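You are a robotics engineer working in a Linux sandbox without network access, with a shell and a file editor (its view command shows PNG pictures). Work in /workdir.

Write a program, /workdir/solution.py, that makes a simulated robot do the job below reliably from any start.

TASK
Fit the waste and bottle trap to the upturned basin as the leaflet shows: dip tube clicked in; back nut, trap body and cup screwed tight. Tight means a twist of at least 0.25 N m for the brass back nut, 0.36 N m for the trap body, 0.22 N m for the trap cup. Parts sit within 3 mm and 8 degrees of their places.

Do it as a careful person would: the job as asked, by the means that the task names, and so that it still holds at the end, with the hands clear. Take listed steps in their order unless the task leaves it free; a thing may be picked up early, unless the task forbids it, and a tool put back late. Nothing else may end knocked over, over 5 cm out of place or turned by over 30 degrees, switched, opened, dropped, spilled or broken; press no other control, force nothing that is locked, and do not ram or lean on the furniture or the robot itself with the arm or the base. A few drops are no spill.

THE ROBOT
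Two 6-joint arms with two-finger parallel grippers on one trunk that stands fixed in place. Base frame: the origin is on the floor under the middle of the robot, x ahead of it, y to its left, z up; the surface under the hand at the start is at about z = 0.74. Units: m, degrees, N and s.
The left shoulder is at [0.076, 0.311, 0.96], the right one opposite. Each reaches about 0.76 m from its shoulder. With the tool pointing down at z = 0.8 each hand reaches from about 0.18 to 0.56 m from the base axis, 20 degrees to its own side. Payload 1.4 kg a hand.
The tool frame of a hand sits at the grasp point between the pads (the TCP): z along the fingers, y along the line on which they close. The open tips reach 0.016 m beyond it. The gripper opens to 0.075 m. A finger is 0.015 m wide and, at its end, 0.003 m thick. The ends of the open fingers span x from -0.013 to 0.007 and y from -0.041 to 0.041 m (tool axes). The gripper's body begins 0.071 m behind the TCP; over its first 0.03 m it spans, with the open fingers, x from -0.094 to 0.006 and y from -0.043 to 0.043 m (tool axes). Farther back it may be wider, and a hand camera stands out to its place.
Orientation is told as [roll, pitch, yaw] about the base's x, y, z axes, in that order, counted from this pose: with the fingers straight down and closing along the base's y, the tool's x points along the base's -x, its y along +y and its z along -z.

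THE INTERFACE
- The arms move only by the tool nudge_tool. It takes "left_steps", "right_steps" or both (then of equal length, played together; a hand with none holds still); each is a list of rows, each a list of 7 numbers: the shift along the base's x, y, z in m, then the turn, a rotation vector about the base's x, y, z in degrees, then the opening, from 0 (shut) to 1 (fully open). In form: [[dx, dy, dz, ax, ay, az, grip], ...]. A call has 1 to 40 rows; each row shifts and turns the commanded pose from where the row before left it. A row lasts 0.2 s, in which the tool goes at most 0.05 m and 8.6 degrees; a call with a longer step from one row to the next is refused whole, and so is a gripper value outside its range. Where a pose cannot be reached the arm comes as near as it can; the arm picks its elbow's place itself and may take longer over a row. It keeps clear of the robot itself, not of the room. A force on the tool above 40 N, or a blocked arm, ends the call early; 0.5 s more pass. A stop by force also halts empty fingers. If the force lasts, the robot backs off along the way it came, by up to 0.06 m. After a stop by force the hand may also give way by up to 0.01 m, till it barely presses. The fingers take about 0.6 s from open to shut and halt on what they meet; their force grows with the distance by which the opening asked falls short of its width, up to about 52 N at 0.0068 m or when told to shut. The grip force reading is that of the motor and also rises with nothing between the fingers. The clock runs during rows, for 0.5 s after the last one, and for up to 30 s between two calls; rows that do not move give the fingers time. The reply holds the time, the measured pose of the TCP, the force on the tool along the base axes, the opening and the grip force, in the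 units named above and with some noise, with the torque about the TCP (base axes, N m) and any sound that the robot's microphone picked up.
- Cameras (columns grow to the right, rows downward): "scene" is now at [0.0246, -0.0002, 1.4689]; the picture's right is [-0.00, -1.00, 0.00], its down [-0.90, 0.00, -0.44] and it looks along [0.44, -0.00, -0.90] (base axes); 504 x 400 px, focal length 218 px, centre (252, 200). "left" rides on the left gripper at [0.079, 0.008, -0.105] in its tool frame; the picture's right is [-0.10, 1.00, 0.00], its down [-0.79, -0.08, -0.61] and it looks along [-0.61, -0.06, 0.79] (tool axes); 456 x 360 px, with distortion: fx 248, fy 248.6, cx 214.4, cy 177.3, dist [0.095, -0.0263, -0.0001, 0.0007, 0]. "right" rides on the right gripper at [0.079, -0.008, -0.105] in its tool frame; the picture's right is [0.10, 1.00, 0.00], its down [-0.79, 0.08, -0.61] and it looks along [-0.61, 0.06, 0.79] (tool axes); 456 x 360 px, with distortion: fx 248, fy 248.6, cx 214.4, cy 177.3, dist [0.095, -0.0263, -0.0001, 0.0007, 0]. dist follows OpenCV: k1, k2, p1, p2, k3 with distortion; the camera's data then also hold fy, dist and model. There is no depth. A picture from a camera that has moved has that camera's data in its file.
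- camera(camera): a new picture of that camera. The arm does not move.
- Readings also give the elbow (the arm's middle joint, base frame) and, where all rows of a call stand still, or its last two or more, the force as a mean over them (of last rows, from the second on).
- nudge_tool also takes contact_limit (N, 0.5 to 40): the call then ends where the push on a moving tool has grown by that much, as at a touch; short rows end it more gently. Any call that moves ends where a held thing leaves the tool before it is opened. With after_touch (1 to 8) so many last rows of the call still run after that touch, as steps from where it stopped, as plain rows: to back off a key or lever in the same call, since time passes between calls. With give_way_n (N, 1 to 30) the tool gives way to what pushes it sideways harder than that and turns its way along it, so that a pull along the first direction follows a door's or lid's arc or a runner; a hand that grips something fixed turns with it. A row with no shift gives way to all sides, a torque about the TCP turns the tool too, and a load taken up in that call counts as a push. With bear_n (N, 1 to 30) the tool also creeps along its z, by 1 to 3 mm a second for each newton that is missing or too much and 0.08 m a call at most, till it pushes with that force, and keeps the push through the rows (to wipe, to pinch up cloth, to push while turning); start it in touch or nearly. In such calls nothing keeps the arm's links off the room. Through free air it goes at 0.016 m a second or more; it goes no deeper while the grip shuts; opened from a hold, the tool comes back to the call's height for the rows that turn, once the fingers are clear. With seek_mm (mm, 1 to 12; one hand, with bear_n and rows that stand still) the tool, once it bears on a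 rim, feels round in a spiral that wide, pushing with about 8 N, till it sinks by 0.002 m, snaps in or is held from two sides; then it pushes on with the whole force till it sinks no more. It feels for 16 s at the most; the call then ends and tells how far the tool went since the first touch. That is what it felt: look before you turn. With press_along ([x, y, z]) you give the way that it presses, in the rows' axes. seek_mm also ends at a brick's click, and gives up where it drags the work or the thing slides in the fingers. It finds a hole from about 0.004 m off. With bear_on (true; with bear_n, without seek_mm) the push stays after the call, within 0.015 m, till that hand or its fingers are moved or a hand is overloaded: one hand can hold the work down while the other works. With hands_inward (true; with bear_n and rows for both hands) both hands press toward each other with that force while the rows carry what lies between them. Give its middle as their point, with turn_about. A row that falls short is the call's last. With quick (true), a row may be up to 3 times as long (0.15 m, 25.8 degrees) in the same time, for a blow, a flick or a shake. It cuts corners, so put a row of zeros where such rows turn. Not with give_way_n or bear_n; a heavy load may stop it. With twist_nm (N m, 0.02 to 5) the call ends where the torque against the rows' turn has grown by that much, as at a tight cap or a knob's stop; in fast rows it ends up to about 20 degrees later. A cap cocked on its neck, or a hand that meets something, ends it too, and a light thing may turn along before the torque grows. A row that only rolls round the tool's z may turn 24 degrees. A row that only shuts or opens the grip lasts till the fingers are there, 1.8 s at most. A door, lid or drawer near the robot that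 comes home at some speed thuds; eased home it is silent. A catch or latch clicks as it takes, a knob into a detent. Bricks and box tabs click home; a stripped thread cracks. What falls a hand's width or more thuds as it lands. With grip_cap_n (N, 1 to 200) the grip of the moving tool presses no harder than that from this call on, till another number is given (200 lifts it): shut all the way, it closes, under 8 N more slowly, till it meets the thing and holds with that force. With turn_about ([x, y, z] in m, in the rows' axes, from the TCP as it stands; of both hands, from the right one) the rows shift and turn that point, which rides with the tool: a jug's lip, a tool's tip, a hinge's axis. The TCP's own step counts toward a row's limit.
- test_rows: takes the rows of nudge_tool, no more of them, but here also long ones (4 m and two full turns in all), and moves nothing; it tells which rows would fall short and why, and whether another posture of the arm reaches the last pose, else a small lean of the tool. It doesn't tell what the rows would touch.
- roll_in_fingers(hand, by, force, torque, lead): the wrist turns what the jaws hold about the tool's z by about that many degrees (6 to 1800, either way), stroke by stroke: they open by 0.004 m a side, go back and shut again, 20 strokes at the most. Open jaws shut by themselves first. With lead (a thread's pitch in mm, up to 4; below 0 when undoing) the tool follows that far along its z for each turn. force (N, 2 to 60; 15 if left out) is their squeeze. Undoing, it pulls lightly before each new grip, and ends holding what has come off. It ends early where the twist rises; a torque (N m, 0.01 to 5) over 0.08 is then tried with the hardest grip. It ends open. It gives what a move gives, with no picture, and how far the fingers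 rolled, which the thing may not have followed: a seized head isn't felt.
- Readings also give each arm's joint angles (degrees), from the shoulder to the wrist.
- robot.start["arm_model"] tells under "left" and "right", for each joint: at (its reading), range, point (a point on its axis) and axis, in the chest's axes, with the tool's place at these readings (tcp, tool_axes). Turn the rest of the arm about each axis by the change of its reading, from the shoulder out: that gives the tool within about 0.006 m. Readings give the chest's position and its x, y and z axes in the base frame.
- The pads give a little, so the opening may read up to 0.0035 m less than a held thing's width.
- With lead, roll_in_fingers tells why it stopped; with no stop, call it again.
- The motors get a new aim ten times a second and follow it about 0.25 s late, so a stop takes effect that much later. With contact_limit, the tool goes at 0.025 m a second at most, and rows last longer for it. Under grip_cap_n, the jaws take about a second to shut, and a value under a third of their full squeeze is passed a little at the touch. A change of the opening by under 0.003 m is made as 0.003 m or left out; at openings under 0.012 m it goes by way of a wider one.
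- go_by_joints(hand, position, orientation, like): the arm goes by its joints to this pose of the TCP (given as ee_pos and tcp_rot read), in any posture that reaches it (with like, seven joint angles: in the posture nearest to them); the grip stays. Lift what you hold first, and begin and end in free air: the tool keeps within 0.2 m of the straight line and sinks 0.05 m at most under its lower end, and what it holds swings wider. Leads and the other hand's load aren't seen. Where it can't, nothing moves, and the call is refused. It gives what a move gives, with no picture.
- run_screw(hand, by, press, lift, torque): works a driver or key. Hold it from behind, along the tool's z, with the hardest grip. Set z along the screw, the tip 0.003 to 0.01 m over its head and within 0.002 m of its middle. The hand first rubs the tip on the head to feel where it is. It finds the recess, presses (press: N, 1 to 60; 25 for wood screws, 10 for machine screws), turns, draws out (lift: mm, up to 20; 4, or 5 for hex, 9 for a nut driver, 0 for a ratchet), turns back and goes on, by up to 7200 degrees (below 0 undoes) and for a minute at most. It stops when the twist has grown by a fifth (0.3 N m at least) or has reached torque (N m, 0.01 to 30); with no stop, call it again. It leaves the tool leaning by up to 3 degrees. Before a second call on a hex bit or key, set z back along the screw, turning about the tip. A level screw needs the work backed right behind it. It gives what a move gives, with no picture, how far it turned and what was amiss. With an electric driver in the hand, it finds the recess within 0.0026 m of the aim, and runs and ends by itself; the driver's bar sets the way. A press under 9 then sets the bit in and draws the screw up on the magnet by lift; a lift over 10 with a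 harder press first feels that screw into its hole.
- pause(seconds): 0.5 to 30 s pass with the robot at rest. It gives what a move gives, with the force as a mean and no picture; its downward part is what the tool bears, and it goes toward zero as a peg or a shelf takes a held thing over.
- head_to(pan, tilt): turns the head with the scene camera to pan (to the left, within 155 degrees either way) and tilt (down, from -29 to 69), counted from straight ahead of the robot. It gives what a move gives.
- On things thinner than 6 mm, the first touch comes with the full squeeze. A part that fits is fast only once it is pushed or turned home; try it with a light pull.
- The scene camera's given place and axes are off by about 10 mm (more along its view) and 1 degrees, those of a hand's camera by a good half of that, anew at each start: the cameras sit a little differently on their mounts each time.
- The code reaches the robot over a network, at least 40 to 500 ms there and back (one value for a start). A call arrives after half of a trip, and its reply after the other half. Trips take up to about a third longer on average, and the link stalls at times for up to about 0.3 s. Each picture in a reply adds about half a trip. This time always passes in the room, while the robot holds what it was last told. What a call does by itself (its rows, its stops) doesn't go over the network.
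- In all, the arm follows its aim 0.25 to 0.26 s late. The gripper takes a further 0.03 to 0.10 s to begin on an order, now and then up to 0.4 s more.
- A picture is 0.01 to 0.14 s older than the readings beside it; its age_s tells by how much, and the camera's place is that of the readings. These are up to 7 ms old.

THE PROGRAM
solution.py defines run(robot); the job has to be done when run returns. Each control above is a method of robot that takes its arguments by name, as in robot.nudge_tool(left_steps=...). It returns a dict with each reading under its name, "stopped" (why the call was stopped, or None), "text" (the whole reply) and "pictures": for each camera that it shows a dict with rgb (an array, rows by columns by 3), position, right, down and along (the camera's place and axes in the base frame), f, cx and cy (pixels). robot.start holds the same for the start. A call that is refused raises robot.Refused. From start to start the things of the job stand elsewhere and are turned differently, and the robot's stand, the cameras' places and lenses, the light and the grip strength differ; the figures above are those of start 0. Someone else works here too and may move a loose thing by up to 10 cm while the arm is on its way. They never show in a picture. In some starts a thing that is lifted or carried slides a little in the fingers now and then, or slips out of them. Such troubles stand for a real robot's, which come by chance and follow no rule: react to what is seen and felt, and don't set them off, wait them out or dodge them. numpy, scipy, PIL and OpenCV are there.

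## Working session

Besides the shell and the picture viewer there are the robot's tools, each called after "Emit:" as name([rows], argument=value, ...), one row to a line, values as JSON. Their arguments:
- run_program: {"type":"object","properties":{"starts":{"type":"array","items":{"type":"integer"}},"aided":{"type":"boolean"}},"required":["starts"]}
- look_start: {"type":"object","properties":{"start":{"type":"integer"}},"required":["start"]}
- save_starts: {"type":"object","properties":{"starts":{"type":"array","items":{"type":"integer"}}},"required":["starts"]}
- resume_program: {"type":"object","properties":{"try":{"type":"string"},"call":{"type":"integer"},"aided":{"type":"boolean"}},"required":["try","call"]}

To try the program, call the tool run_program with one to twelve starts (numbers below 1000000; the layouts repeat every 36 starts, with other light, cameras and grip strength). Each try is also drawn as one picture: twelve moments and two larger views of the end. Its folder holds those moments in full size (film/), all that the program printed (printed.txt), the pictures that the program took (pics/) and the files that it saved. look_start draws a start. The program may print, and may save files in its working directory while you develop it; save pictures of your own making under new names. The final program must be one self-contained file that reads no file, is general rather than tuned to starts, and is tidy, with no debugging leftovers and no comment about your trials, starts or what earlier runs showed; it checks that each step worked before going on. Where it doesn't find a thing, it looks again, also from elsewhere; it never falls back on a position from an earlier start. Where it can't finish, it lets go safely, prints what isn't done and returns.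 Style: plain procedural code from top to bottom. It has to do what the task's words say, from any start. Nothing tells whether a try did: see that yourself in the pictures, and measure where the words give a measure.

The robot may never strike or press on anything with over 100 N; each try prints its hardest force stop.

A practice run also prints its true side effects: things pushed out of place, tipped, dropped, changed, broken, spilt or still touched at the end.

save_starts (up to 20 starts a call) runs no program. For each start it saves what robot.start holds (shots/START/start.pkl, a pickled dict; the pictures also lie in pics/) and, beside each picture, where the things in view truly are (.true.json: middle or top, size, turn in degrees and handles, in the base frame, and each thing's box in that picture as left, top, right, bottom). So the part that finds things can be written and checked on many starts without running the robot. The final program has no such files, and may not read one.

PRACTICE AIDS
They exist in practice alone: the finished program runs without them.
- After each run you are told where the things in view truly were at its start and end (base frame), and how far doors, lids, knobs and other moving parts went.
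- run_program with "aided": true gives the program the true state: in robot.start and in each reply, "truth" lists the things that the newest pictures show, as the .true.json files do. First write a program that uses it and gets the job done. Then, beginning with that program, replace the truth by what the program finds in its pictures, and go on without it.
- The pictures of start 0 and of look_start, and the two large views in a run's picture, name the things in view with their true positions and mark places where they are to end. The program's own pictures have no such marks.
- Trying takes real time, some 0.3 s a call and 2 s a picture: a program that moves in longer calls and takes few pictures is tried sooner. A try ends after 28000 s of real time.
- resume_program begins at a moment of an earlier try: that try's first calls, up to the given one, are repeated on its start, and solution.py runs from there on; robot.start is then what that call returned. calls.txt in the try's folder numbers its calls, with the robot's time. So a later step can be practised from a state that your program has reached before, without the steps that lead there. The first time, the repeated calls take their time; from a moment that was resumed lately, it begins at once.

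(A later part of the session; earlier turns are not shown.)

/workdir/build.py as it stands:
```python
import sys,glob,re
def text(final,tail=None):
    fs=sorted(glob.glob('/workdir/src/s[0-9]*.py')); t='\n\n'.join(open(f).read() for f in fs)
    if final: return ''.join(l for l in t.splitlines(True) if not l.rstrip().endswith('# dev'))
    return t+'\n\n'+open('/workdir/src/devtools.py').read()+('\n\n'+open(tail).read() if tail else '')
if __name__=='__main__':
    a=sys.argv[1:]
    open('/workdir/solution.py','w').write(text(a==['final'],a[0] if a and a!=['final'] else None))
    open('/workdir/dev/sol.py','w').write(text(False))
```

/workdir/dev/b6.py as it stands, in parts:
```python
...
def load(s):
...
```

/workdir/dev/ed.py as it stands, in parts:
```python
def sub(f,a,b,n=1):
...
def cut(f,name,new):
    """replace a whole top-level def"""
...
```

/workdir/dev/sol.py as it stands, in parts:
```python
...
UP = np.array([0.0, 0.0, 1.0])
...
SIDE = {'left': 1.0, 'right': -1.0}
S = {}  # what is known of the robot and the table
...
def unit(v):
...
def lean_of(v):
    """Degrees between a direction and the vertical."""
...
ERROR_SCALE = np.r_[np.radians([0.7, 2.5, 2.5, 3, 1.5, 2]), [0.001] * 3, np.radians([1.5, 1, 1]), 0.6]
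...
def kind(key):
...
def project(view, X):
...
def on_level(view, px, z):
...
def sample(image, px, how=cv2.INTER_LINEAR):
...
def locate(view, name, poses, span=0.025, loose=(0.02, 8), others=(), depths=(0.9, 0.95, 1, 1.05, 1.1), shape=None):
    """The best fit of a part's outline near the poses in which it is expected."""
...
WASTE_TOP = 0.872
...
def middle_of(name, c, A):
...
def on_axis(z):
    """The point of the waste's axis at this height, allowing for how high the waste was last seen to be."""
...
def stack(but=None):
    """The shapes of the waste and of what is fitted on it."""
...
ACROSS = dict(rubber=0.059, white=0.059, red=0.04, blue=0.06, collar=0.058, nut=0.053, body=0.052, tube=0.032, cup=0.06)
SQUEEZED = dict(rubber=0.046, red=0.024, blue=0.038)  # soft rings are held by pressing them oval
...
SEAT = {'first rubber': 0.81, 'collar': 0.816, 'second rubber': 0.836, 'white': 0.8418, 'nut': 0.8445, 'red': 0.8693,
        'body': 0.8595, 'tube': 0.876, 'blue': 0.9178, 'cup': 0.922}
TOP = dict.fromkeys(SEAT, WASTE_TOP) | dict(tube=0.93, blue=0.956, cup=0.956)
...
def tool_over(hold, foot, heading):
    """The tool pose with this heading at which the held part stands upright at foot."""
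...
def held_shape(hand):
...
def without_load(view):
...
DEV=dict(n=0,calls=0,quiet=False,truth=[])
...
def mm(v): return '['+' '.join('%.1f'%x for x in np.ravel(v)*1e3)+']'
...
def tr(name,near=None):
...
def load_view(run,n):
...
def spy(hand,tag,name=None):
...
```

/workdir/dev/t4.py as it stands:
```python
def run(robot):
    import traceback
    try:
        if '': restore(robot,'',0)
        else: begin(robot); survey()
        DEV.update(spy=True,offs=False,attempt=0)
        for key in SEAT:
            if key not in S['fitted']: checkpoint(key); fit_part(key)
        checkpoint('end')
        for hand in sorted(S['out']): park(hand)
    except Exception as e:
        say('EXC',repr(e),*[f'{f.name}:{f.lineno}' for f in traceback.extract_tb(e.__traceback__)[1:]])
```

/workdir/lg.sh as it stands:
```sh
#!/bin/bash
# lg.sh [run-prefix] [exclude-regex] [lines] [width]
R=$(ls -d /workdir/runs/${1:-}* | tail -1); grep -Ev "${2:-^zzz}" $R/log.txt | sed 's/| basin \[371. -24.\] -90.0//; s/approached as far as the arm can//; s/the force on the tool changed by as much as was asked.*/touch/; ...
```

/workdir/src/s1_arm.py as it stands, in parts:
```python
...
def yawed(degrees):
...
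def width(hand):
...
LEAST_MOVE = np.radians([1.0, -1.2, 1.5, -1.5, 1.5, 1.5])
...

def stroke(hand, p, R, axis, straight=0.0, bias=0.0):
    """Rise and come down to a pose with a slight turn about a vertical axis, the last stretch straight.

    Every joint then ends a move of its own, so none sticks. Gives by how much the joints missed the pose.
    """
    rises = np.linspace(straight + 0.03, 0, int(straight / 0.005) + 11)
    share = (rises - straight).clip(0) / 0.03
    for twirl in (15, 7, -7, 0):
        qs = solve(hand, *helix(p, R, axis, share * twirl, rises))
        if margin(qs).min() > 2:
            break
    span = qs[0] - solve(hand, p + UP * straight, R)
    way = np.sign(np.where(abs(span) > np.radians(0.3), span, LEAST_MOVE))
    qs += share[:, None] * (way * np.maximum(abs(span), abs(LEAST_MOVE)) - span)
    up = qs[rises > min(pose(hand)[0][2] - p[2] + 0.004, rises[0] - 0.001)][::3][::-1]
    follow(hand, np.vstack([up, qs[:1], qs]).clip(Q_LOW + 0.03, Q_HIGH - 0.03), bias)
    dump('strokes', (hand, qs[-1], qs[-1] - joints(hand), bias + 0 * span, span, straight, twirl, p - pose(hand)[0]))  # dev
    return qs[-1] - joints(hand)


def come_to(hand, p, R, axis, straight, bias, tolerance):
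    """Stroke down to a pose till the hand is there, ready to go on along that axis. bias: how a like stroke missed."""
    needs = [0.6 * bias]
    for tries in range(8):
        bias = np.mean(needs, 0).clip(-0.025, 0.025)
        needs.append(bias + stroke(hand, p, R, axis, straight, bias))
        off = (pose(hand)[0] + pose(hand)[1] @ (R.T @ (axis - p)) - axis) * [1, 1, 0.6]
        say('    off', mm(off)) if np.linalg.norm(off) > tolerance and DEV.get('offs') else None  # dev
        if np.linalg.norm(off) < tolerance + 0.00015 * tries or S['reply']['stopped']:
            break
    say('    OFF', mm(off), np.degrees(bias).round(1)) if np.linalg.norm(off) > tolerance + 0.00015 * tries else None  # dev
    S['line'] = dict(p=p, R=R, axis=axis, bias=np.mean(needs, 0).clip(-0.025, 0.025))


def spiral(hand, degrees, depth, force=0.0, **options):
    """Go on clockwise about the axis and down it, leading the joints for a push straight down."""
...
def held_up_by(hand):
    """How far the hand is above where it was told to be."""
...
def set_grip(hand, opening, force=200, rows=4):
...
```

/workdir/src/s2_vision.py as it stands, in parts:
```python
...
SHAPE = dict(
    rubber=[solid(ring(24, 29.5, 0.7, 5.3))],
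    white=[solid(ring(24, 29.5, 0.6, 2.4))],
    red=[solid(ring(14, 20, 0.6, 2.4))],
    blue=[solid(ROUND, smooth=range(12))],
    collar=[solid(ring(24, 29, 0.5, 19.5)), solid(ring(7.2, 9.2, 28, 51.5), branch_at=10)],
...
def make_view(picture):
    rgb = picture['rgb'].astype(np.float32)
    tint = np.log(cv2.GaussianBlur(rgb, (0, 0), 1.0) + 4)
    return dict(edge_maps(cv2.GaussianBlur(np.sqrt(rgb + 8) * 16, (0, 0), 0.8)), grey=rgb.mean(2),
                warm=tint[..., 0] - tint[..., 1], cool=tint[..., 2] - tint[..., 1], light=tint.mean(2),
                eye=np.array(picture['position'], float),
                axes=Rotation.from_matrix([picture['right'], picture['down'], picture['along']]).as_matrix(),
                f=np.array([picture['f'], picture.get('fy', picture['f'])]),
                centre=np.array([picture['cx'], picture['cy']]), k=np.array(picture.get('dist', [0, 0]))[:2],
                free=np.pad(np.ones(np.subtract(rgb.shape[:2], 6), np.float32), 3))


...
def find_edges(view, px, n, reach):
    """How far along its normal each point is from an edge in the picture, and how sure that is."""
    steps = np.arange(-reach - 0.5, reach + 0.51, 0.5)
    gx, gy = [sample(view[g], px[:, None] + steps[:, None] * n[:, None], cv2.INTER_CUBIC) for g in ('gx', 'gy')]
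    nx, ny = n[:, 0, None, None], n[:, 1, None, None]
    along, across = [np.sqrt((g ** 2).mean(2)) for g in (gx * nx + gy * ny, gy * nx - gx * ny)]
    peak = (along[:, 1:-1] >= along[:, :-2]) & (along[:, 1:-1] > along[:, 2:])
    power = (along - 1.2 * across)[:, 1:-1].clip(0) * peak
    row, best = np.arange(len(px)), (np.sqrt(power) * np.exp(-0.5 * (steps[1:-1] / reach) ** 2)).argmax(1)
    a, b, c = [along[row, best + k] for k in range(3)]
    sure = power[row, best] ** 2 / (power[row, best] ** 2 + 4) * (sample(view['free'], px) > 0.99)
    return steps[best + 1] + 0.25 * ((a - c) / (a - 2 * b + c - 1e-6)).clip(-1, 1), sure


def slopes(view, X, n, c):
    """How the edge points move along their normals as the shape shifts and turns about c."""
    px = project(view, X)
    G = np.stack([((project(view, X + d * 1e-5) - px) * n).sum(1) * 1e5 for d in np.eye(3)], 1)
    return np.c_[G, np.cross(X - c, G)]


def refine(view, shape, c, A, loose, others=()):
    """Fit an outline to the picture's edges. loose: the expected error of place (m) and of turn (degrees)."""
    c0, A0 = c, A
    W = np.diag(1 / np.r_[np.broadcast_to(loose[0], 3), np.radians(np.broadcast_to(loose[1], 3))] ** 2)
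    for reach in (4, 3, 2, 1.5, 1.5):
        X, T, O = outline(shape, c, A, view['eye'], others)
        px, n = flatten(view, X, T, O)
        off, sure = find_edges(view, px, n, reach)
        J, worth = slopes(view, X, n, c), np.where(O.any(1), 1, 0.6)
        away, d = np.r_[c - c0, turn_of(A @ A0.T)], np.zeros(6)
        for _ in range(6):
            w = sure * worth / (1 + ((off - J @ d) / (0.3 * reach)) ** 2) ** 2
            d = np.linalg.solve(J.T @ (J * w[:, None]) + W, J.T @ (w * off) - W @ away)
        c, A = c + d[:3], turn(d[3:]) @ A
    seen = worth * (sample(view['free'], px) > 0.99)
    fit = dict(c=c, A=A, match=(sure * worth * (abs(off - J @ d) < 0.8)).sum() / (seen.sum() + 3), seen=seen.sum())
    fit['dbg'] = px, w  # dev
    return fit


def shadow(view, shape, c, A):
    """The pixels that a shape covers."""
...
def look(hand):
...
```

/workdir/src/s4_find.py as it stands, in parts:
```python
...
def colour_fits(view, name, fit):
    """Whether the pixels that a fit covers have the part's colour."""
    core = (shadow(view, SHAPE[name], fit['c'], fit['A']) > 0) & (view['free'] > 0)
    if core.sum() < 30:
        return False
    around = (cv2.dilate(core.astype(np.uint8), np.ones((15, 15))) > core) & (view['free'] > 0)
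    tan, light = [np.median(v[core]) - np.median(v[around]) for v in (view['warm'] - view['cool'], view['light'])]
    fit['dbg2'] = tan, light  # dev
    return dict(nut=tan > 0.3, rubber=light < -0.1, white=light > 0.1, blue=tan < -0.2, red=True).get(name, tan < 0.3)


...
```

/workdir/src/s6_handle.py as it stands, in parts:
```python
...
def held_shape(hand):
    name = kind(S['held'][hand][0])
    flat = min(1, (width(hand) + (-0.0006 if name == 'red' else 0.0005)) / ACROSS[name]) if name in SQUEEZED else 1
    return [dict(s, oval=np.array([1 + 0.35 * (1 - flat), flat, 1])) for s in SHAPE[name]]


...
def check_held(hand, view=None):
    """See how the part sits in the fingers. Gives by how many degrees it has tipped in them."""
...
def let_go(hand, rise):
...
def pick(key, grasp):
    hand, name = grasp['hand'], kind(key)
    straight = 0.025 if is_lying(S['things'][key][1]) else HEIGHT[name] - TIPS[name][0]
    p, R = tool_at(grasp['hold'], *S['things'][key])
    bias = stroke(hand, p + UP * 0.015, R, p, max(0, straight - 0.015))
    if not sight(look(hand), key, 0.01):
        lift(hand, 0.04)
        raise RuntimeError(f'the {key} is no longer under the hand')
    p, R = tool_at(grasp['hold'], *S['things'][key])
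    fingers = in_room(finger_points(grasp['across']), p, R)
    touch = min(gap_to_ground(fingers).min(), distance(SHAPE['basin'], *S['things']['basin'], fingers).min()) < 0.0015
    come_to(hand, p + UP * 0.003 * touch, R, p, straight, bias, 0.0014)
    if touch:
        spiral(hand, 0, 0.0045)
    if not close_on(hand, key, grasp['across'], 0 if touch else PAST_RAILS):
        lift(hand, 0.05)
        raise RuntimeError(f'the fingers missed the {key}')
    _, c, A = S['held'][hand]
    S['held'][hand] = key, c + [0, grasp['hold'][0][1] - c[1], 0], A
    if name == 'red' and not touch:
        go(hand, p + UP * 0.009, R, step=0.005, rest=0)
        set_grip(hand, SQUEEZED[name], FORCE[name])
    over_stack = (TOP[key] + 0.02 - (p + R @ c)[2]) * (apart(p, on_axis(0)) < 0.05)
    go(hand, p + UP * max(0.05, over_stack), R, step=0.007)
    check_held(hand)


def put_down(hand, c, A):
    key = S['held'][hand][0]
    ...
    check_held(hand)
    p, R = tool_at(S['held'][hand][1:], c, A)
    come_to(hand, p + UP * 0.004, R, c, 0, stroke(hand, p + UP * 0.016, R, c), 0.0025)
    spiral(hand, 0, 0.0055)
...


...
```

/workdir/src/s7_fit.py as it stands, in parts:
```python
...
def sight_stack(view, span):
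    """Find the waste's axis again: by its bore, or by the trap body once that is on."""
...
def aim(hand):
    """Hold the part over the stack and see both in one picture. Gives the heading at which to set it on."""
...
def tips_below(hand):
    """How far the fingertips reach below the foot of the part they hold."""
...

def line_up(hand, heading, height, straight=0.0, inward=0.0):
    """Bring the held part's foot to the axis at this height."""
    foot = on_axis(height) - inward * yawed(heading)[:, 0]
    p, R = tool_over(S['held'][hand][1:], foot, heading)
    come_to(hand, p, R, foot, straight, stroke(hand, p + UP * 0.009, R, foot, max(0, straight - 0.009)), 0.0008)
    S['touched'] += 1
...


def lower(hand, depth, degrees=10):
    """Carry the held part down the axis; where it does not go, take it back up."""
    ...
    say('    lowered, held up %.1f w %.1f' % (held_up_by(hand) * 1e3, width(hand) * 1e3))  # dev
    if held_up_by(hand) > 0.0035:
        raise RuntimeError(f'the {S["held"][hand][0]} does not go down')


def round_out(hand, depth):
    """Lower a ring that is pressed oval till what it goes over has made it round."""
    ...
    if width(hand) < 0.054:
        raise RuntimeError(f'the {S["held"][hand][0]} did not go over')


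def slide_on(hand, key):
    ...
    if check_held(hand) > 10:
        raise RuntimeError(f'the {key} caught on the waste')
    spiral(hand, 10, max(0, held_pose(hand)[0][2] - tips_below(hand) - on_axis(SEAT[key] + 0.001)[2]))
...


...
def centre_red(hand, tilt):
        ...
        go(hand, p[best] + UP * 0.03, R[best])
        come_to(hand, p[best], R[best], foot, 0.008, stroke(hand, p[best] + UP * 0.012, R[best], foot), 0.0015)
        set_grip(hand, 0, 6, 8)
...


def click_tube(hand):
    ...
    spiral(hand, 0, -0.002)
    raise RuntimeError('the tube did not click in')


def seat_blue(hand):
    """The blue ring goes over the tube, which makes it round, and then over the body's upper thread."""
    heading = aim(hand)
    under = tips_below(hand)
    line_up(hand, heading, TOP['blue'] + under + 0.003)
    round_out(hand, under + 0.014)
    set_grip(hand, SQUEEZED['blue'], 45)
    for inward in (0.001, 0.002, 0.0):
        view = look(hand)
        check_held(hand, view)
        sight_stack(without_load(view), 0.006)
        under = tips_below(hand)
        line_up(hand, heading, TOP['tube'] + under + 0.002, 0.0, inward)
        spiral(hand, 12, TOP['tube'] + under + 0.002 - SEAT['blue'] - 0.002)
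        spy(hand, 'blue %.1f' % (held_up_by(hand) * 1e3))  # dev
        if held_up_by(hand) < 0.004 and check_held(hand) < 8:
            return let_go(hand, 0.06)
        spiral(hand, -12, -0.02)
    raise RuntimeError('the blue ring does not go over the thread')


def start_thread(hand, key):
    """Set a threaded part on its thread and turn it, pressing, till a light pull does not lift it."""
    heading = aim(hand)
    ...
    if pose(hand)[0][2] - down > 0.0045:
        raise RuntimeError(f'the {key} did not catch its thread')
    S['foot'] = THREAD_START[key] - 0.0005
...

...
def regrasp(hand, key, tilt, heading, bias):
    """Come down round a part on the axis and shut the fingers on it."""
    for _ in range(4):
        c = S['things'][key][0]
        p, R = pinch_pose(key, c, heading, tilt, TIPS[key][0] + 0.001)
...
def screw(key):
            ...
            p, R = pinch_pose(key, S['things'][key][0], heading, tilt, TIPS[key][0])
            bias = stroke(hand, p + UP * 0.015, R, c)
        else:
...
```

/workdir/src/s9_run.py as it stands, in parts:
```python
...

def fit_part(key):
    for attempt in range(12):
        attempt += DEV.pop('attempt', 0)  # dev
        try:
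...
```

```bash
cd /workdir
python3 - <<'EOF'
import sys; sys.path.insert(0,'dev'); from ed import *
sub('src/s2_vision.py',"    fit = dict(c=c, A=A, match=(sure * worth * (abs(off - J @ d) < 0.8)).sum() / (seen.sum() + 3), seen=seen.sum())",
"    match = (sure * worth * (abs(off - J @ d) < 0.8)).sum() / (seen.sum() + 3)\n    fit = dict(c=c, A=A, shape=shape, match=match, seen=seen.sum())")
sub('src/s4_find.py',"core = (shadow(view, SHAPE[name], fit['c'], fit['A']) > 0) & (view['free'] > 0)","core = (shadow(view, fit['shape'], fit['c'], fit['A']) > 0) & (view['free'] > 0)")
EOF
./mk.sh 060 502 && grep -n -A14 '== tube call 410' runs/060_start35/log.txt | cut -c1-150; python3 dev/show.py 060 3 1.5 140 107r 108r 109r 111r 124r 125r
```

```text
129:== tube call 410 t1366
130- plan tube right cost 2/0 tilt 40 hd -14 -> [380.0 -520.0] up
131-  seen 101 tube 0.74 0.98 raw z 757.0 lean 89.9 [454.9 -602.8 757.0] {off 2 -8 0 y-142/128}
132-  seen 102 tube 0.70 0.95 raw z 756.3 lean 89.9 [456.5 -600.2 756.3] {off 3 -5 0 y-142/128}
133-  held 103 0.56 [-1.2 -0.3 0.0] tip 0.0 w 31.0 
134-   way score -0.012
135-  held 104 0.72 [-0.1 -0.1 0.4] tip 0.2 w 31.0 
136- plan tube right cost 0/0 tilt 20 hd 5
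137-  seen 105 tube 0.60 0.97 raw z 735.9 lean 1.7 [380.6 -521.3 740.0] 
138-  seen 106 tube 0.58 0.96 raw z 738.9 lean 0.6 [380.6 -520.2 739.9] 
139-  held 107 0.45 [-2.5 -0.2 0.2] tip 0.9 w 31.3 
140-    viewpoint [-10.0 -60.0 24.0] hidden 0.00 slant 37
141-  held 108 0.61 [-0.2 0.4 0.8] tip 0.6 w 31.3 
142-  stack 108 0.58 [-0.8 0.0 3.0] lean 0.5
143-    spy 109 lined {0 -4 930 t179 y152} foot 888.8
```

View /workdir/dev/z.png

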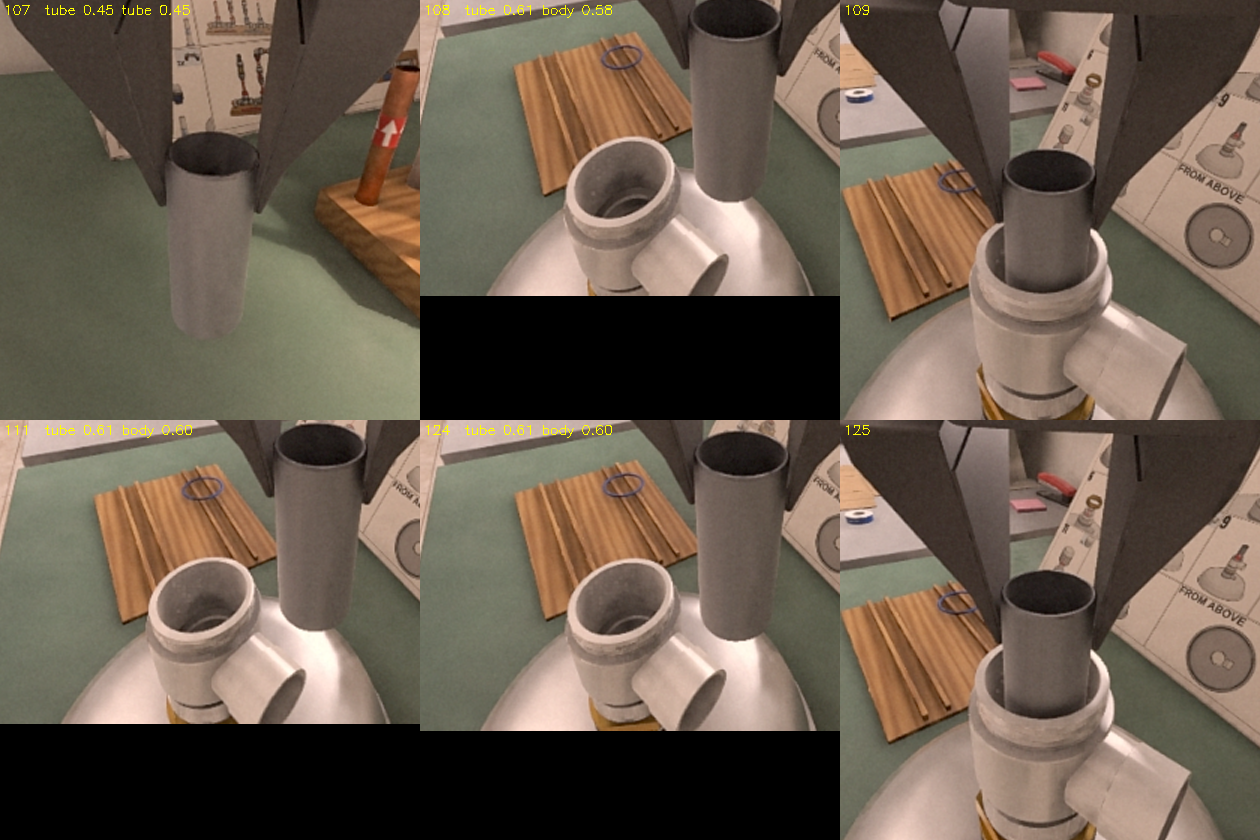

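```bash
cd /workdir/dev && cat > f1.py <<'EOF'
from sol import *
import sys
DEV['quiet']=True
run=sys.argv[1]
for n in map(int,sys.argv[2:]):
    v=load_view(run,n); hand=v['hand']; key,c,A=S['held'][hand]; name=kind(key)
    import glob,pickle
    w=pickle.load(open(glob.glob('/workdir/runs/%s*/v%03d.pkl'%(run,n))[0],'rb'))['width']
    S['reply']={hand+'_grip_width':w}
    b=np.array(tr('basin')['centre'])*[1,1,0]; t=np.array(tr(name)['centre'])-b
    hc,hA=v['p']+v['R']@c,v['R']@A
    ft=locate(v,name,[(hc,hA)],0.006,(0.004,3),stack(),(0.97,1,1.03),held_shape(hand))
    fb=locate(without_load(v),'body',[S['things']['body']],0.012,(0.015,[2,2,5]),stack('body'))
    top=fb['c']+fb['A'][:,2]*0.06
    lev=on_level(v,project(v,top),SEAT['body']+0.06+S['things']['waste'][0][2]-WASTE_TOP)
    mid=middle_of(name,hc,hA); m2=middle_of(name,ft['c'],ft['A'])
    print(n,'true',mm(t),'state',mm(mid-on_axis(0)),'raw',mm(m2-top+UP*(SEAT['body']+.06)),'lev',mm(m2-lev+UP*(SEAT['body']+.06)),'m %.2f %.2f'%(ft['match'],fb['match']),'lean %.1f %.1f'%(lean_of(ft['A'][:,2]),lean_of(fb['A'][:,2])))
print({h:(S['errors'][h]/ERROR_SCALE).round(1) for h in SIDE})
EOF
python3 f1.py 060 108 109 111 112 114 115 124 125
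```

```text
108 true [41.0 -41.0 997.0] state [40.7 -39.6 996.4] raw [42.0 -38.3 992.6] lev [41.8 -40.7 995.6] m 0.61 0.58 lean 0.8 0.5
109 true [0.0 -4.0 930.0] state [0.7 -1.5 927.7] raw [1.3 -0.1 925.8] lev [0.6 -1.3 927.1] m 0.68 0.60 lean 0.8 0.1
111 true [39.0 -50.0 997.0] state [40.6 -49.4 994.7] raw [40.3 -46.6 993.1] lev [40.1 -48.1 994.9] m 0.62 0.60 lean 0.6 0.3
112 true [0.0 -5.0 930.0] state [0.2 -0.9 928.4] raw [1.1 -0.4 926.2] lev [0.3 -1.9 927.9] m 0.64 0.62 lean 0.5 0.1
114 true [38.0 -54.0 994.0] state [38.6 -52.0 991.8] raw [39.0 -49.9 989.6] lev [38.7 -51.9 991.9] m 0.60 0.60 lean 0.3 0.1
115 true [0.0 -4.0 931.0] state [1.2 -0.2 928.7] raw [1.6 0.8 926.5] lev [0.8 -0.7 928.1] m 0.61 0.61 lean 0.3 0.1
124 true [40.0 -52.0 996.0] state [39.5 -50.9 995.7] raw [41.6 -47.8 991.3] lev [41.5 -50.0 994.0] m 0.58 0.60 lean 1.0 0.1
125 true [0.0 -3.0 930.0] state [1.5 -0.9 928.0] raw [-0.2 -3.1 927.9] lev [-1.0 -4.4 929.3] m 0.70 0.61 lean 1.5 0.1
{'left': array([-2.4, -1.2,  0.7, -1.7, -0. ,  1.5,  1. , -0.8, -0.4,  1.2,  0.8, -0.3,  1.2]), 'right': array([ 0.6, -0.1,  0. , -0.3,  2.1,  1.2, -1. ,  0.3, -0.3,  0.1, -0. ,  0.5,  0.7])}
```

```bash
cd /workdir/dev && cat > f2.py <<'EOF'
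import sol
from sol import *
import sys,glob,pickle
DEV['quiet']=True
old=sol.find_edges
G=[1.0]
def find_edges2(view,px,n,reach):
    off,sure=old(view,px,n,reach)
    if G[0] is None: return off,sure
    lin=(view['rgb'].astype(np.float32)/255)**G[0]
    lin=cv2.GaussianBlur(lin,(0,0),0.5)
    steps=np.arange(-2,2.01,0.25)
    v=sample(lin,px[:,None]+(off[:,None]+steps)[...,None]*n[:,None],cv2.INTER_CUBIC)
    d=np.diff(v,axis=1); w=np.exp(-0.5*((steps[1:]-0.125)/1.2)**2)
    way=unit((d*w[:,None]).sum(1)); g=(d*way[:,None]).sum(2).clip(0)**2
    sh=0
    for _ in range(3):
        w=np.exp(-0.5*((steps[1:]-0.125-np.reshape(sh,(-1,1)))/1.2)**2)
        sh=((g*w)*(steps[1:]-0.125)).sum(1)/((g*w).sum(1)+1e-12)
    return off+sh,sure
sol.find_edges=find_edges2
run=sys.argv[1]
for g in (None,1.0,2.2):
  G[0]=g; E=[]
  for n in map(int,sys.argv[2:]):
    v=load_view(run,n); hand=v['hand']; key,c,A=S['held'][hand]; name=kind(key)
    w=pickle.load(open(glob.glob('/workdir/runs/%s*/v%03d.pkl'%(run,n))[0],'rb'))['width']
    S['reply']={hand+'_grip_width':w}
    b=np.array(tr('basin')['centre'])*[1,1,0]; t=np.array(tr(name)['centre'])-b
    hc,hA=v['p']+v['R']@c,v['R']@A
    ft=locate(v,name,[(hc,hA)],0.006,(0.004,3),stack(),(0.97,1,1.03),held_shape(hand))
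    fb=locate(without_load(v),'body',[S['things']['body']],0.012,(0.015,[2,2,5]),stack('body'))
    top=fb['c']+fb['A'][:,2]*0.06
    m2=middle_of(name,ft['c'],ft['A'])
    E.append(np.r_[m2-top+UP*(SEAT['body']+.06)-t, np.linalg.norm(m2-v['eye']),np.linalg.norm(top-v['eye']),ft['match']/100,fb['match']/100])
  print(g,mm(np.mean(E,0)),mm(np.std(E,0)[:3]))
EOF
python3 f2.py 060 108 109 111 112 114 115 124
```

```text
None [1.3 3.9 -4.3 153.3 197.6 6.2 6.0] [0.2 0.7 0.3]
1.0 [1.2 3.5 -3.8 152.7 197.7 6.0 6.2] [0.2 0.5 0.3]
2.2 [0.9 2.5 -2.9 151.8 198.1 6.2 6.1] [0.3 0.8 0.4]
```

```bash
cd /workdir && python3 - <<'EOF'
import sys; sys.path.insert(0,'dev'); from ed import *
sub('src/s2_vision.py','''    a, b, c = [along[row, best + k] for k in range(3)]
    sure = power[row, best] ** 2 / (power[row, best] ** 2 + 4) * (sample(view['free'], px) > 0.99)
    return steps[best + 1] + 0.25 * ((a - c) / (a - 2 * b + c - 1e-6)).clip(-1, 1), sure
''','''    sure = power[row, best] ** 2 / (power[row, best] ** 2 + 4) * (sample(view['free'], px) > 0.99)
    return middle_of_blur(view, px, n, steps[best + 1]), sure


def middle_of_blur(view, px, n, off):
    """Where exactly the edges lie. Blur is even on both sides of an edge only in linear light."""
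    steps = off[:, None] + np.arange(-2, 2.01, 0.25)
    rise = np.diff(sample(view['linear'], px[:, None] + steps[..., None] * n[:, None], cv2.INTER_CUBIC), axis=1)
    steps = steps[:, 1:] - 0.125
    way = unit((rise * np.exp(-((steps - off[:, None]) / 1.7) ** 2)[..., None]).sum(1))
    power = (rise * way[:, None]).sum(2).clip(1e-6) ** 2
    for _ in range(3):
        weight = power * np.exp(-((steps - off[:, None]) / 1.7) ** 2)
        off = (weight * steps).sum(1) / weight.sum(1)
    return off
''')
sub('src/s2_vision.py',"grey=rgb.mean(2),\n","grey=rgb.mean(2),\n                linear=cv2.GaussianBlur((rgb / 255) ** 2.2, (0, 0), 0.5),\n")
sub('src/s7_fit.py','''def line_up(hand, heading, height, straight=0.0, inward=0.0):
    """Bring the held part's foot to the axis at this height."""
    foot = on_axis(height) - inward * yawed(heading)[:, 0]
''','''def line_up(hand, heading, height, straight=0.0, inward=0.0):
    """Bring the held part's foot to the axis at this height. After a miss, try nearer or farther: depth is least sure."""
    inward += (0, -0.002, 0.002, 0, -0.0035, 0.0035)[S['misses'] % 6]
    foot = on_axis(height) - inward * yawed(heading)[:, 0]
''')
sub('src/s7_fit.py','''    if held_up_by(hand) > 0.0035:
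        raise RuntimeError(f'the {S["held"][hand][0]} does not go down')
''','''    if held_up_by(hand) > 0.0035:
        missed(f'the {S["held"][hand][0]} does not go down')
''')
sub('src/s7_fit.py',"raise RuntimeError(f'the {S[\"held\"][hand][0]} did not go over')","missed(f'the {S[\"held\"][hand][0]} did not go over')")
sub('src/s7_fit.py',"raise RuntimeError(f'the {key} caught on the waste')","missed(f'the {key} caught on the waste')")
sub('src/s7_fit.py',"raise RuntimeError('the tube did not click in')","missed('the tube did not click in')")
sub('src/s7_fit.py',"raise RuntimeError(f'the {key} did not catch its thread')","missed(f'the {key} did not catch its thread')")
sub('src/s7_fit.py','''def lower(hand, depth''','''def missed(how):
    S['misses'] += 1
    raise RuntimeError(how)


def lower(hand, depth''')
sub('src/s7_fit.py','''    for inward in (0.001, 0.002, 0.0):
''','''    for _ in range(4):
''')
sub('src/s7_fit.py',"under + 0.002, 0.0, inward)","under + 0.002, 0.0, 0.001)")
sub('src/s7_fit.py','''        spiral(hand, -12, -0.02)
''','''        spiral(hand, -12, -0.02)
        S['misses'] += 1
''')
sub('src/s9_run.py','''def fit_part(key):
''','''def fit_part(key):
    S['misses'] = 0
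''')
EOF
./mk.sh 060 502 && cd dev && python3 f1.py 060 108 109 115
```

```text
108 true [41.0 -41.0 997.0] state [40.7 -39.6 996.4] raw [41.6 -39.4 993.9] lev [41.4 -41.4 996.5] m 0.58 0.57 lean 0.5 0.2
109 true [0.0 -4.0 930.0] state [0.7 -1.5 927.7] raw [1.2 -0.6 926.5] lev [0.7 -1.5 927.5] m 0.67 0.61 lean 0.6 0.2
115 true [0.0 -4.0 931.0] state [1.2 -0.2 928.7] raw [0.6 -2.4 928.6] lev [-0.1 -3.5 929.8] m 0.65 0.63 lean 0.4 0.2
{'left': array([-2.3, -1.2,  0.7, -1.7, -0. ,  1.5,  1. , -0.8, -0.4,  1.2,  0.8, -0.3,  1.2]), 'right': array([ 0.7, -0.1,  0.1, -0.4,  2.1,  1.3, -0.9,  0.2, -0.4,  0.1, -0.1,  0.5,  0.6])}
```

Emit:
resume_program(try="060_start35", call=502, aided=true)

```text
start 35: the program ran to its end; ended at 2155 s after 154 calls; force stops 0; side effects: none; picture: runs/061_start35/film.png
truly, at the start (base frame, m): upturned steel basin middle [0.364, -0.079, 0.806], turned -177.0 degrees; thick rubber washer middle [0.33, 0.306, 0.757], turned -86.0 degrees; grey overflow collar middle [0.258, -0.29, 0.75], turned 87.0 degrees; thick rubber washer middle [0.343, 0.127, 0.757], turned -86.0 degrees; white plastic washer middle [0.336, 0.216, 0.755], turned -86.0 degrees; small red washer middle [0.432, 0.173, 0.755], turned -86.0 degrees; blue sealing ring middle [0.424, 0.273, 0.756], turned -86.0 degrees; brass back nut middle [0.276, -0.501, 0.745], turned -49.0 degrees; trap body middle [0.306, -0.385, 0.766], turned 179.0 degrees; grey dip tube middle [0.429, -0.564, 0.756], turned -142.0 degrees; trap cup middle [0.456, -0.352, 0.764], turned -154.0 degrees; washer board middle [0.382, 0.22, 0.747], turned -86.0 degrees
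truly, at the end (base frame, m): upturned steel basin middle [0.36, -0.078, 0.806], turned -179.0 degrees; grey overflow collar middle [0.366, -0.069, 0.826], turned 60.0 degrees; blue sealing ring middle [0.367, -0.079, 0.928], turned -40.0 degrees; brass back nut middle [0.36, -0.078, 0.85], turned 67.0 degrees; trap body middle [0.365, -0.092, 0.895], turned -68.0 degrees; grey dip tube middle [0.36, -0.078, 0.916], turned 142.0 degrees; trap cup middle [0.456, -0.352, 0.764], turned -154.0 degrees; sticky notes middle [0.73, 0.67, 0.745], turned -100.0 degrees; washer board middle [0.382, 0.22, 0.747], turned -86.0 degrees; blue taped plastic pipe middle [0.368, -0.665, 0.792], turned -90.0 degrees; stapler arm middle [0.83, 0.698, 0.781], turned to -0.0 degrees (shut 0.0, open 9.0); red taped copper pipe middle [0.368, -0.715, 0.792], turned -90.0 degrees; trap leaflet middle [0.683, 0.125, 0.873], turned -88.0 degrees; stapler middle [0.83, 0.7, 0.756], turned -82.0 degrees; long copper pipe middle [0.432, -0.665, 0.804], turned -90.0 degrees; brown mailer right inner wall middle [0.345, 0.837, 0.741], turned to 0.0 degrees (shut 90.0, open 0.0)
truly, parts that move: brown mailer right inner wall turns from 90 (shut) to 0 (open) degrees: 0 at the start, 0 to 0 on the way, 0 at the end; brown mailer right wall top turns from 90 (shut) to 0 (open) degrees: 0 at the start, 0 to 0 on the way, 0 at the end; stapler arm turns from 0 (shut) to 9 (open) degrees: -0 at the start, -0 to -0 on the way, -0 at the end
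```

```bash
cd /workdir && ./lg.sh '' 'mount|waste [0-9]|  seen ' 70 170
```

```text
== blue call 502 t1669
 plan blue left cost 3/1 tilt 30 hd -75
  held 3 0.72 [-0.6 -0.2 2.9] tip 2.8 w 36.7 
    viewpoint [-30.0 -30.0 34.0] hidden 0.00 slant 49
  held 4 0.59 [-0.2 0.2 0.4] tip 0.4 w 36.7 
  stack 4 0.56 [1.3 -0.4 2.3] lean 0.2
    spy 5 lined {-3 0 968 t3 y-38} foot 964.4
    lowered, held up 0.3 w 58.3
  held 6 0.58 [3.4 0.1 -4.7] tip 2.5 w 58.3 
  stack 6 0.54 [-0.9 0.6 0.6] lean 0.3
   !! c524 stopped in row 4 (left hand): the held thing left the tool
  held 7 0.13 [14.2 -8.9 8.3] tip 4.3 w 37.8 unseen
 TROUBLE the blue slipped out of the fingers
== retry blue call 525 t1746
  stack 8 0.53 [-1.9 0.8 1.9] lean 0.2
 seated blue 8 False 0.12 [10.9 -1.9 4.4] lean 2.4 {7 -1 928 t26 y-40} None
  stack 9 0.51 [-3.3 -1.4 0.7] lean 0.4
 seated blue 9 False 0.17 [13.1 0.6 12.6] lean 2.7 {7 -1 928 t26 y-40} None
  stack 10 0.52 [-1.1 0.3 0.3] lean 0.1
 seated blue 10 False 0.21 [7.2 -1.5 -5.3] lean 0.1 {7 -1 928 t26 y-40} None
 find again blue
  nothing 11 at [367.7 -83.2 920.9] 0.55 1.00 False (np.float32(-0.09613013), np.float32(-0.2393775))
  nothing 12 at [367.7 -83.2 920.9] 0.22 1.00 False None
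  nothing 13 at [367.7 -83.2 920.9] 0.34 1.00 False (np.float32(-0.27928364), np.float32(-0.06234026))
  nothing 14 at [368.9 -76.7 740.0] 0.17 1.00 False None
  nothing 15 at [367.7 -83.2 804.1] 0.62 1.00 False (np.float32(0.0094794035), np.float32(-0.40996885))
  nothing 17 at [352.0 -636.0 740.0] 0.25 1.00 False None
  nothing 18 at [752.0 -504.0 740.0] 0.08 1.00 False None
  nothing 19 at [584.0 -524.0 740.0] 0.17 1.00 False None
  nothing 20 at [584.0 -64.0 740.0] 0.19 1.00 False None
  nothing 21 at [432.0 -632.0 740.0] 0.28 1.00 False None
  nothing 22 at [340.0 -140.0 740.0] 0.69 1.00 False None
  nothing 23 at [367.7 -83.2 804.1] 0.59 1.00 False None
  nothing 24 at [340.0 20.0 740.0] 0.19 1.00 False None
  nothing 25 at [367.7 -83.2 804.1] 0.51 1.00 False None
  nothing 26 at [480.0 -140.0 740.0] 0.03 1.00 False None
  nothing 27 at [367.7 -83.2 804.1] 0.58 1.00 False None
  nothing 28 at [480.0 20.0 740.0] 0.11 1.00 False None
  nothing 29 at [367.7 -83.2 804.1] 0.58 1.00 False None
  nothing 30 at [200.0 -140.0 740.0] 0.12 1.00 False None
  nothing 31 at [367.7 -83.2 804.1] 0.62 1.00 False None
  nothing 32 at [200.0 20.0 740.0] 0.06 1.00 False None
  nothing 33 at [367.7 -83.2 804.1] 0.56 1.00 False None
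  nothing 34 at [340.0 -300.0 740.0] 0.12 1.00 True None
  nothing 35 at [480.0 -300.0 740.0] 0.06 1.00 True None
  nothing 36 at [340.0 180.0 754.0] 0.20 1.00 False None
  nothing 37 at [620.0 -140.0 740.0] 0.08 1.00 False None
  nothing 38 at [620.0 20.0 740.0] 0.07 1.00 False None
  nothing 39 at [480.0 180.0 754.0] 0.12 1.00 False None
  nothing 40 at [200.0 -300.0 740.0] 0.13 1.00 False None
  nothing 41 at [200.0 180.0 740.0] 0.06 1.00 False None
  nothing 42 at [620.0 -300.0 740.0] 0.03 1.00 False None
  nothing 43 at [620.0 180.0 740.0] 0.07 1.00 False None
  nothing 44 at [340.0 -460.0 740.0] 0.11 1.00 False None
  nothing 45 at [480.0 -460.0 740.0] 0.04 1.00 False None
  nothing 46 at [340.0 340.0 740.0] 0.18 1.00 False None
  nothing 47 at [200.0 -460.0 740.0] 0.09 1.00 False None
  nothing 48 at [480.0 340.0 740.0] 0.10 1.00 False None
  nothing 49 at [200.0 340.0 740.0] 0.21 1.00 False None
  nothing 50 at [620.0 -460.0 740.0] 0.06 1.00 False None
  nothing 51 at [620.0 340.0 740.0] 0.07 1.00 False None
  nothing 52 at [340.0 -620.0 740.0] 0.19 1.00 False None
  nothing 53 at [480.0 -620.0 740.0] 0.15 1.00 False None
  nothing 54 at [200.0 -620.0 740.0] 0.02 1.00 False None
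  nothing 55 at [340.0 500.0 740.0] 0.06 1.00 False None
  nothing 56 at [480.0 500.0 740.0] 0.04 1.00 False None
  nothing 57 at [620.0 -620.0 740.0] 0.19 1.00 False None
  nothing 58 at [200.0 500.0 740.0] 0.07 1.00 False None
  nothing 59 at [620.0 500.0 740.0] 0.16 1.00 False None
 TROUBLE the blue was not found
656 2154.5 s camera
```

```bash
cd /workdir
python3 - <<'EOF'
import sys; sys.path.insert(0,'dev'); from ed import *
f='src/s1_arm.py'
sub(f,"def stroke(hand, p, R, axis, straight=0.0, bias=0.0):","def stroke(hand, p, R, axis, straight=0.0, bias=0.0, size=1.0):")
sub(f,'''    rises = np.linspace(straight + 0.03, 0, int(straight / 0.005) + 11)
    share = (rises - straight).clip(0) / 0.03
''','''    rises = np.linspace(straight + 0.03 * size, 0, int(straight / 0.005) + 11)
    share = (rises - straight).clip(0) / (0.03 * size)
''')
sub(f,"share * twirl, rises))","share * twirl * size, rises))")
sub(f,"np.where(abs(span) > np.radians(0.3), span, LEAST_MOVE))","np.where(abs(span) > np.radians(0.3) * size, span, LEAST_MOVE))")
sub(f,"np.maximum(abs(span), abs(LEAST_MOVE)) - span)","np.maximum(abs(span), abs(LEAST_MOVE) * max(size, 0.5)) - span)")
sub(f,"def come_to(hand, p, R, axis, straight, bias, tolerance):","def come_to(hand, p, R, axis, straight, bias, tolerance, size=1.0):")
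sub(f,"    needs = [0.6 * bias]\n","    needs = [bias]\n")
sub(f,"needs.append(bias + stroke(hand, p, R, axis, straight, bias))","needs.append(bias + stroke(hand, p, R, axis, straight, bias, size))")
f='src/s6_handle.py'
sub(f,"come_to(hand, p + UP * 0.003 * touch, R, p, straight, bias, 0.0014)","come_to(hand, p + UP * 0.003 * touch, R, p, straight, 0.6 * bias, 0.0014)")
sub(f,"c, 0, stroke(hand, p + UP * 0.016, R, c), 0.0025)","c, 0, 0.6 * stroke(hand, p + UP * 0.016, R, c), 0.0025)")
sub(f,'''    flat = min(1, (width(hand) + (-0.0006 if name == 'red' else 0.0005)) / ACROSS[name]) if name in SQUEEZED else 1
''','''    oval = name in SQUEEZED and width(hand) < ACROSS[name] - 0.005
    flat = (width(hand) + (-0.0006 if name == 'red' else 0.0005)) / ACROSS[name] if oval else 1
''')
f='src/s7_fit.py'
cut(f,'line_up','''def over_axis(hand, heading, height, inward=0.0):
    """The tool pose and the point at which the held part's foot is on the axis at this height.

    After a miss it is a little nearer or farther: that is what a picture tells least well.
    """
    inward += (0, -0.002, 0.002, 0, -0.0035, 0.0035)[S['misses'] % 6]
    foot = on_axis(height) - inward * yawed(heading)[:, 0]
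    return *tool_over(S['held'][hand][1:], foot, heading), foot


def line_up(hand, heading, height, straight=0.0, inward=0.0):
    p, R, foot = over_axis(hand, heading, height, inward)
    come_to(hand, p, R, foot, straight, 0.6 * stroke(hand, p + UP * 0.009, R, foot, max(0, straight - 0.009)), 0.0008)
    S['touched'] += 1
    spy(hand, 'lined')  # dev
''')
sub(f,"0.008, stroke(hand, p[best] + UP * 0.012, R[best], foot), 0.0015)","0.008, 0.6 * stroke(hand, p[best] + UP * 0.012, R[best], foot), 0.0015)")
sub(f,"bias = stroke(hand, p + UP * 0.015, R, c)","bias = 0.6 * stroke(hand, p + UP * 0.015, R, c)")
cut(f,'seat_blue','''def seat_blue(hand):
    """The blue ring goes over the tube, which makes it round, and then over the body's upper thread.

    It would fall out of the fingers if it were taken off the tube again, so all further strokes are short.
    """
    heading, under = aim(hand), tips_below(hand)
    line_up(hand, heading, TOP['blue'] + under + 0.003)
    round_out(hand, under + 0.016)
    set_grip(hand, SQUEEZED['blue'], 45)
    for S['misses'] in range(12):
        view = look(hand)
        check_held(hand, view)
        sight_stack(without_load(view), 0.006)
        height = TOP['tube'] + np.clip(tips_below(hand) + 0.001, 0.004, 0.008)
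        come_to(hand, *over_axis(hand, heading, height, 0.001), 0, S['line']['bias'], 0.0008, 0.2)
        spy(hand, 'lined')  # dev
        spiral(hand, 12, height - SEAT['blue'] - 0.002)
        spy(hand, 'blue %.1f' % (held_up_by(hand) * 1e3))  # dev
        if held_up_by(hand) < 0.004 and check_held(hand) < 8:
            return let_go(hand, 0.06)
        spiral(hand, -12, SEAT['blue'] + 0.002 - height)
    raise RuntimeError('the blue ring does not go over the thread')
''')
EOF
OFFS=True ./mk.sh 060 502 && python3 -c "import solution"
```

```text
Traceback (most recent call last):
  File "<stdin>", line 23, in <module>
  File "/workdir/dev/ed.py", line 7, in cut
    f='/workdir/src/'+f; s=open(f).read(); m=re.search(r'^def %s\(.*?(?=^\n\n(?=\S)|\Z)'%name,s,re.S|re.M); assert m,name
                           ~~~~^^^
FileNotFoundError: [Errno 2] No such file or directory: '/workdir/src/src/s7_fit.py'
```

```bash
cd /workdir && cat dev/ed.py; grep -c "size" src/s1_arm.py; grep -n "oval = name" src/s6_handle.py
```

```text
def sub(f,a,b,n=1):
    f='/workdir/src/'+f if '/' not in f else f
    s=open(f).read(); assert a in s,(f,a[:80]); open(f,'w').write(s.replace(a,b) if n==0 else s.replace(a,b,n))
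def cut(f,name,new):
    """replace a whole top-level def"""
    import re
    f='/workdir/src/'+f; s=open(f).read(); m=re.search(r'^def %s\(.*?(?=^\n\n(?=\S)|\Z)'%name,s,re.S|re.M); assert m,name
    open(f,'w').write(s[:m.start()]+(new.strip('\n')+'\n' if new else '')+s[m.end()+(0 if new else 2):])
9
5:    oval = name in SQUEEZED and width(hand) < ACROSS[name] - 0.005
```

```bash
cd /workdir && sed -i "s|    f='/workdir/src/'+f; s=open|    f='/workdir/src/'+f.split('/')[-1]; s=open|" dev/ed.py && python3 - <<'EOF'
import sys; sys.path.insert(0,'dev'); from ed import *
f='s7_fit.py'
cut(f,'line_up','''def over_axis(hand, heading, height, inward=0.0):
    """The tool pose and the point at which the held part's foot is on the axis at this height.

    After a miss it is a little nearer or farther: that is what a picture tells least well.
    """
    inward += (0, -0.002, 0.002, 0, -0.0035, 0.0035)[S['misses'] % 6]
    foot = on_axis(height) - inward * yawed(heading)[:, 0]
    return *tool_over(S['held'][hand][1:], foot, heading), foot


def line_up(hand, heading, height, straight=0.0, inward=0.0):
    p, R, foot = over_axis(hand, heading, height, inward)
    come_to(hand, p, R, foot, straight, 0.6 * stroke(hand, p + UP * 0.009, R, foot, max(0, straight - 0.009)), 0.0008)
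    S['touched'] += 1
    spy(hand, 'lined')  # dev
''')
sub(f,"0.008, stroke(hand, p[best] + UP * 0.012, R[best], foot), 0.0015)","0.008, 0.6 * stroke(hand, p[best] + UP * 0.012, R[best], foot), 0.0015)")
sub(f,"bias = stroke(hand, p + UP * 0.015, R, c)","bias = 0.6 * stroke(hand, p + UP * 0.015, R, c)")
cut(f,'seat_blue','''def seat_blue(hand):
    """The blue ring goes over the tube, which makes it round, and then over the body's upper thread.

    It would fall out of the fingers if it were taken off the tube again, so all further strokes are short.
    """
    heading, under = aim(hand), tips_below(hand)
    line_up(hand, heading, TOP['blue'] + under + 0.003)
    round_out(hand, under + 0.016)
    set_grip(hand, SQUEEZED['blue'], 45)
    for misses in range(12):
        S['misses'], view = misses, look(hand)
        check_held(hand, view)
        sight_stack(without_load(view), 0.006)
        height = TOP['tube'] + np.clip(tips_below(hand) + 0.001, 0.004, 0.008)
        come_to(hand, *over_axis(hand, heading, height, 0.001), 0, S['line']['bias'], 0.0008, 0.2)
        spy(hand, 'lined')  # dev
        spiral(hand, 12, height - SEAT['blue'] - 0.002)
        spy(hand, 'blue %.1f' % (held_up_by(hand) * 1e3))  # dev
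        if held_up_by(hand) < 0.004 and check_held(hand) < 8:
            return let_go(hand, 0.06)
        spiral(hand, -12, SEAT['blue'] + 0.002 - height)
    raise RuntimeError('the blue ring does not go over the thread')
''')
EOF
OFFS=True ./mk.sh 060 502 && python3 -c "import solution; print('ok')"
```

```text
ok
```

Emit:
resume_program(try="060_start35", call=502, aided=true)

```text
start 35: the program ran to its end; ended at 2109 s after 119 calls; force stops 0; side effects: none; picture: runs/062_start35/film.png
truly, at the start (base frame, m): upturned steel basin middle [0.364, -0.079, 0.806], turned -177.0 degrees; thick rubber washer middle [0.33, 0.306, 0.757], turned -86.0 degrees; grey overflow collar middle [0.258, -0.29, 0.75], turned 87.0 degrees; thick rubber washer middle [0.343, 0.127, 0.757], turned -86.0 degrees; white plastic washer middle [0.336, 0.216, 0.755], turned -86.0 degrees; small red washer middle [0.432, 0.173, 0.755], turned -86.0 degrees; blue sealing ring middle [0.424, 0.273, 0.756], turned -86.0 degrees; brass back nut middle [0.276, -0.501, 0.745], turned -49.0 degrees; trap body middle [0.306, -0.385, 0.766], turned 179.0 degrees; grey dip tube middle [0.429, -0.564, 0.756], turned -142.0 degrees; trap cup middle [0.456, -0.352, 0.764], turned -154.0 degrees; washer board middle [0.382, 0.22, 0.747], turned -86.0 degrees
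truly, at the end (base frame, m): upturned steel basin middle [0.358, -0.08, 0.806], turned -177.0 degrees; thick rubber washer middle [0.358, -0.08, 0.839], turned -83.0 degrees; grey overflow collar middle [0.363, -0.07, 0.826], turned 61.0 degrees; thick rubber washer middle [0.358, -0.079, 0.813], turned -124.0 degrees; white plastic washer middle [0.358, -0.079, 0.843], turned -101.0 degrees; blue sealing ring middle [0.358, -0.08, 0.92], turned -49.0 degrees; brass back nut middle [0.358, -0.08, 0.85], turned 68.0 degrees; trap body middle [0.363, -0.093, 0.895], turned -68.0 degrees; grey dip tube middle [0.358, -0.08, 0.916], turned 142.0 degrees; trap cup middle [0.358, -0.08, 0.945], turned -117.0 degrees; blue taped plastic pipe middle [0.368, -0.665, 0.792], turned -90.0 degrees; red taped copper pipe middle [0.368, -0.715, 0.792], turned -90.0 degrees; long copper pipe middle [0.432, -0.665, 0.804], turned -90.0 degrees; thread tape spool middle [0.35, 0.72, 0.748], turned -90.0 degrees; long plastic pipe middle [0.432, -0.715, 0.804], turned -90.0 degrees; grey blanking plug middle [0.368, -0.765, 0.769], turned -90.0 degrees
```

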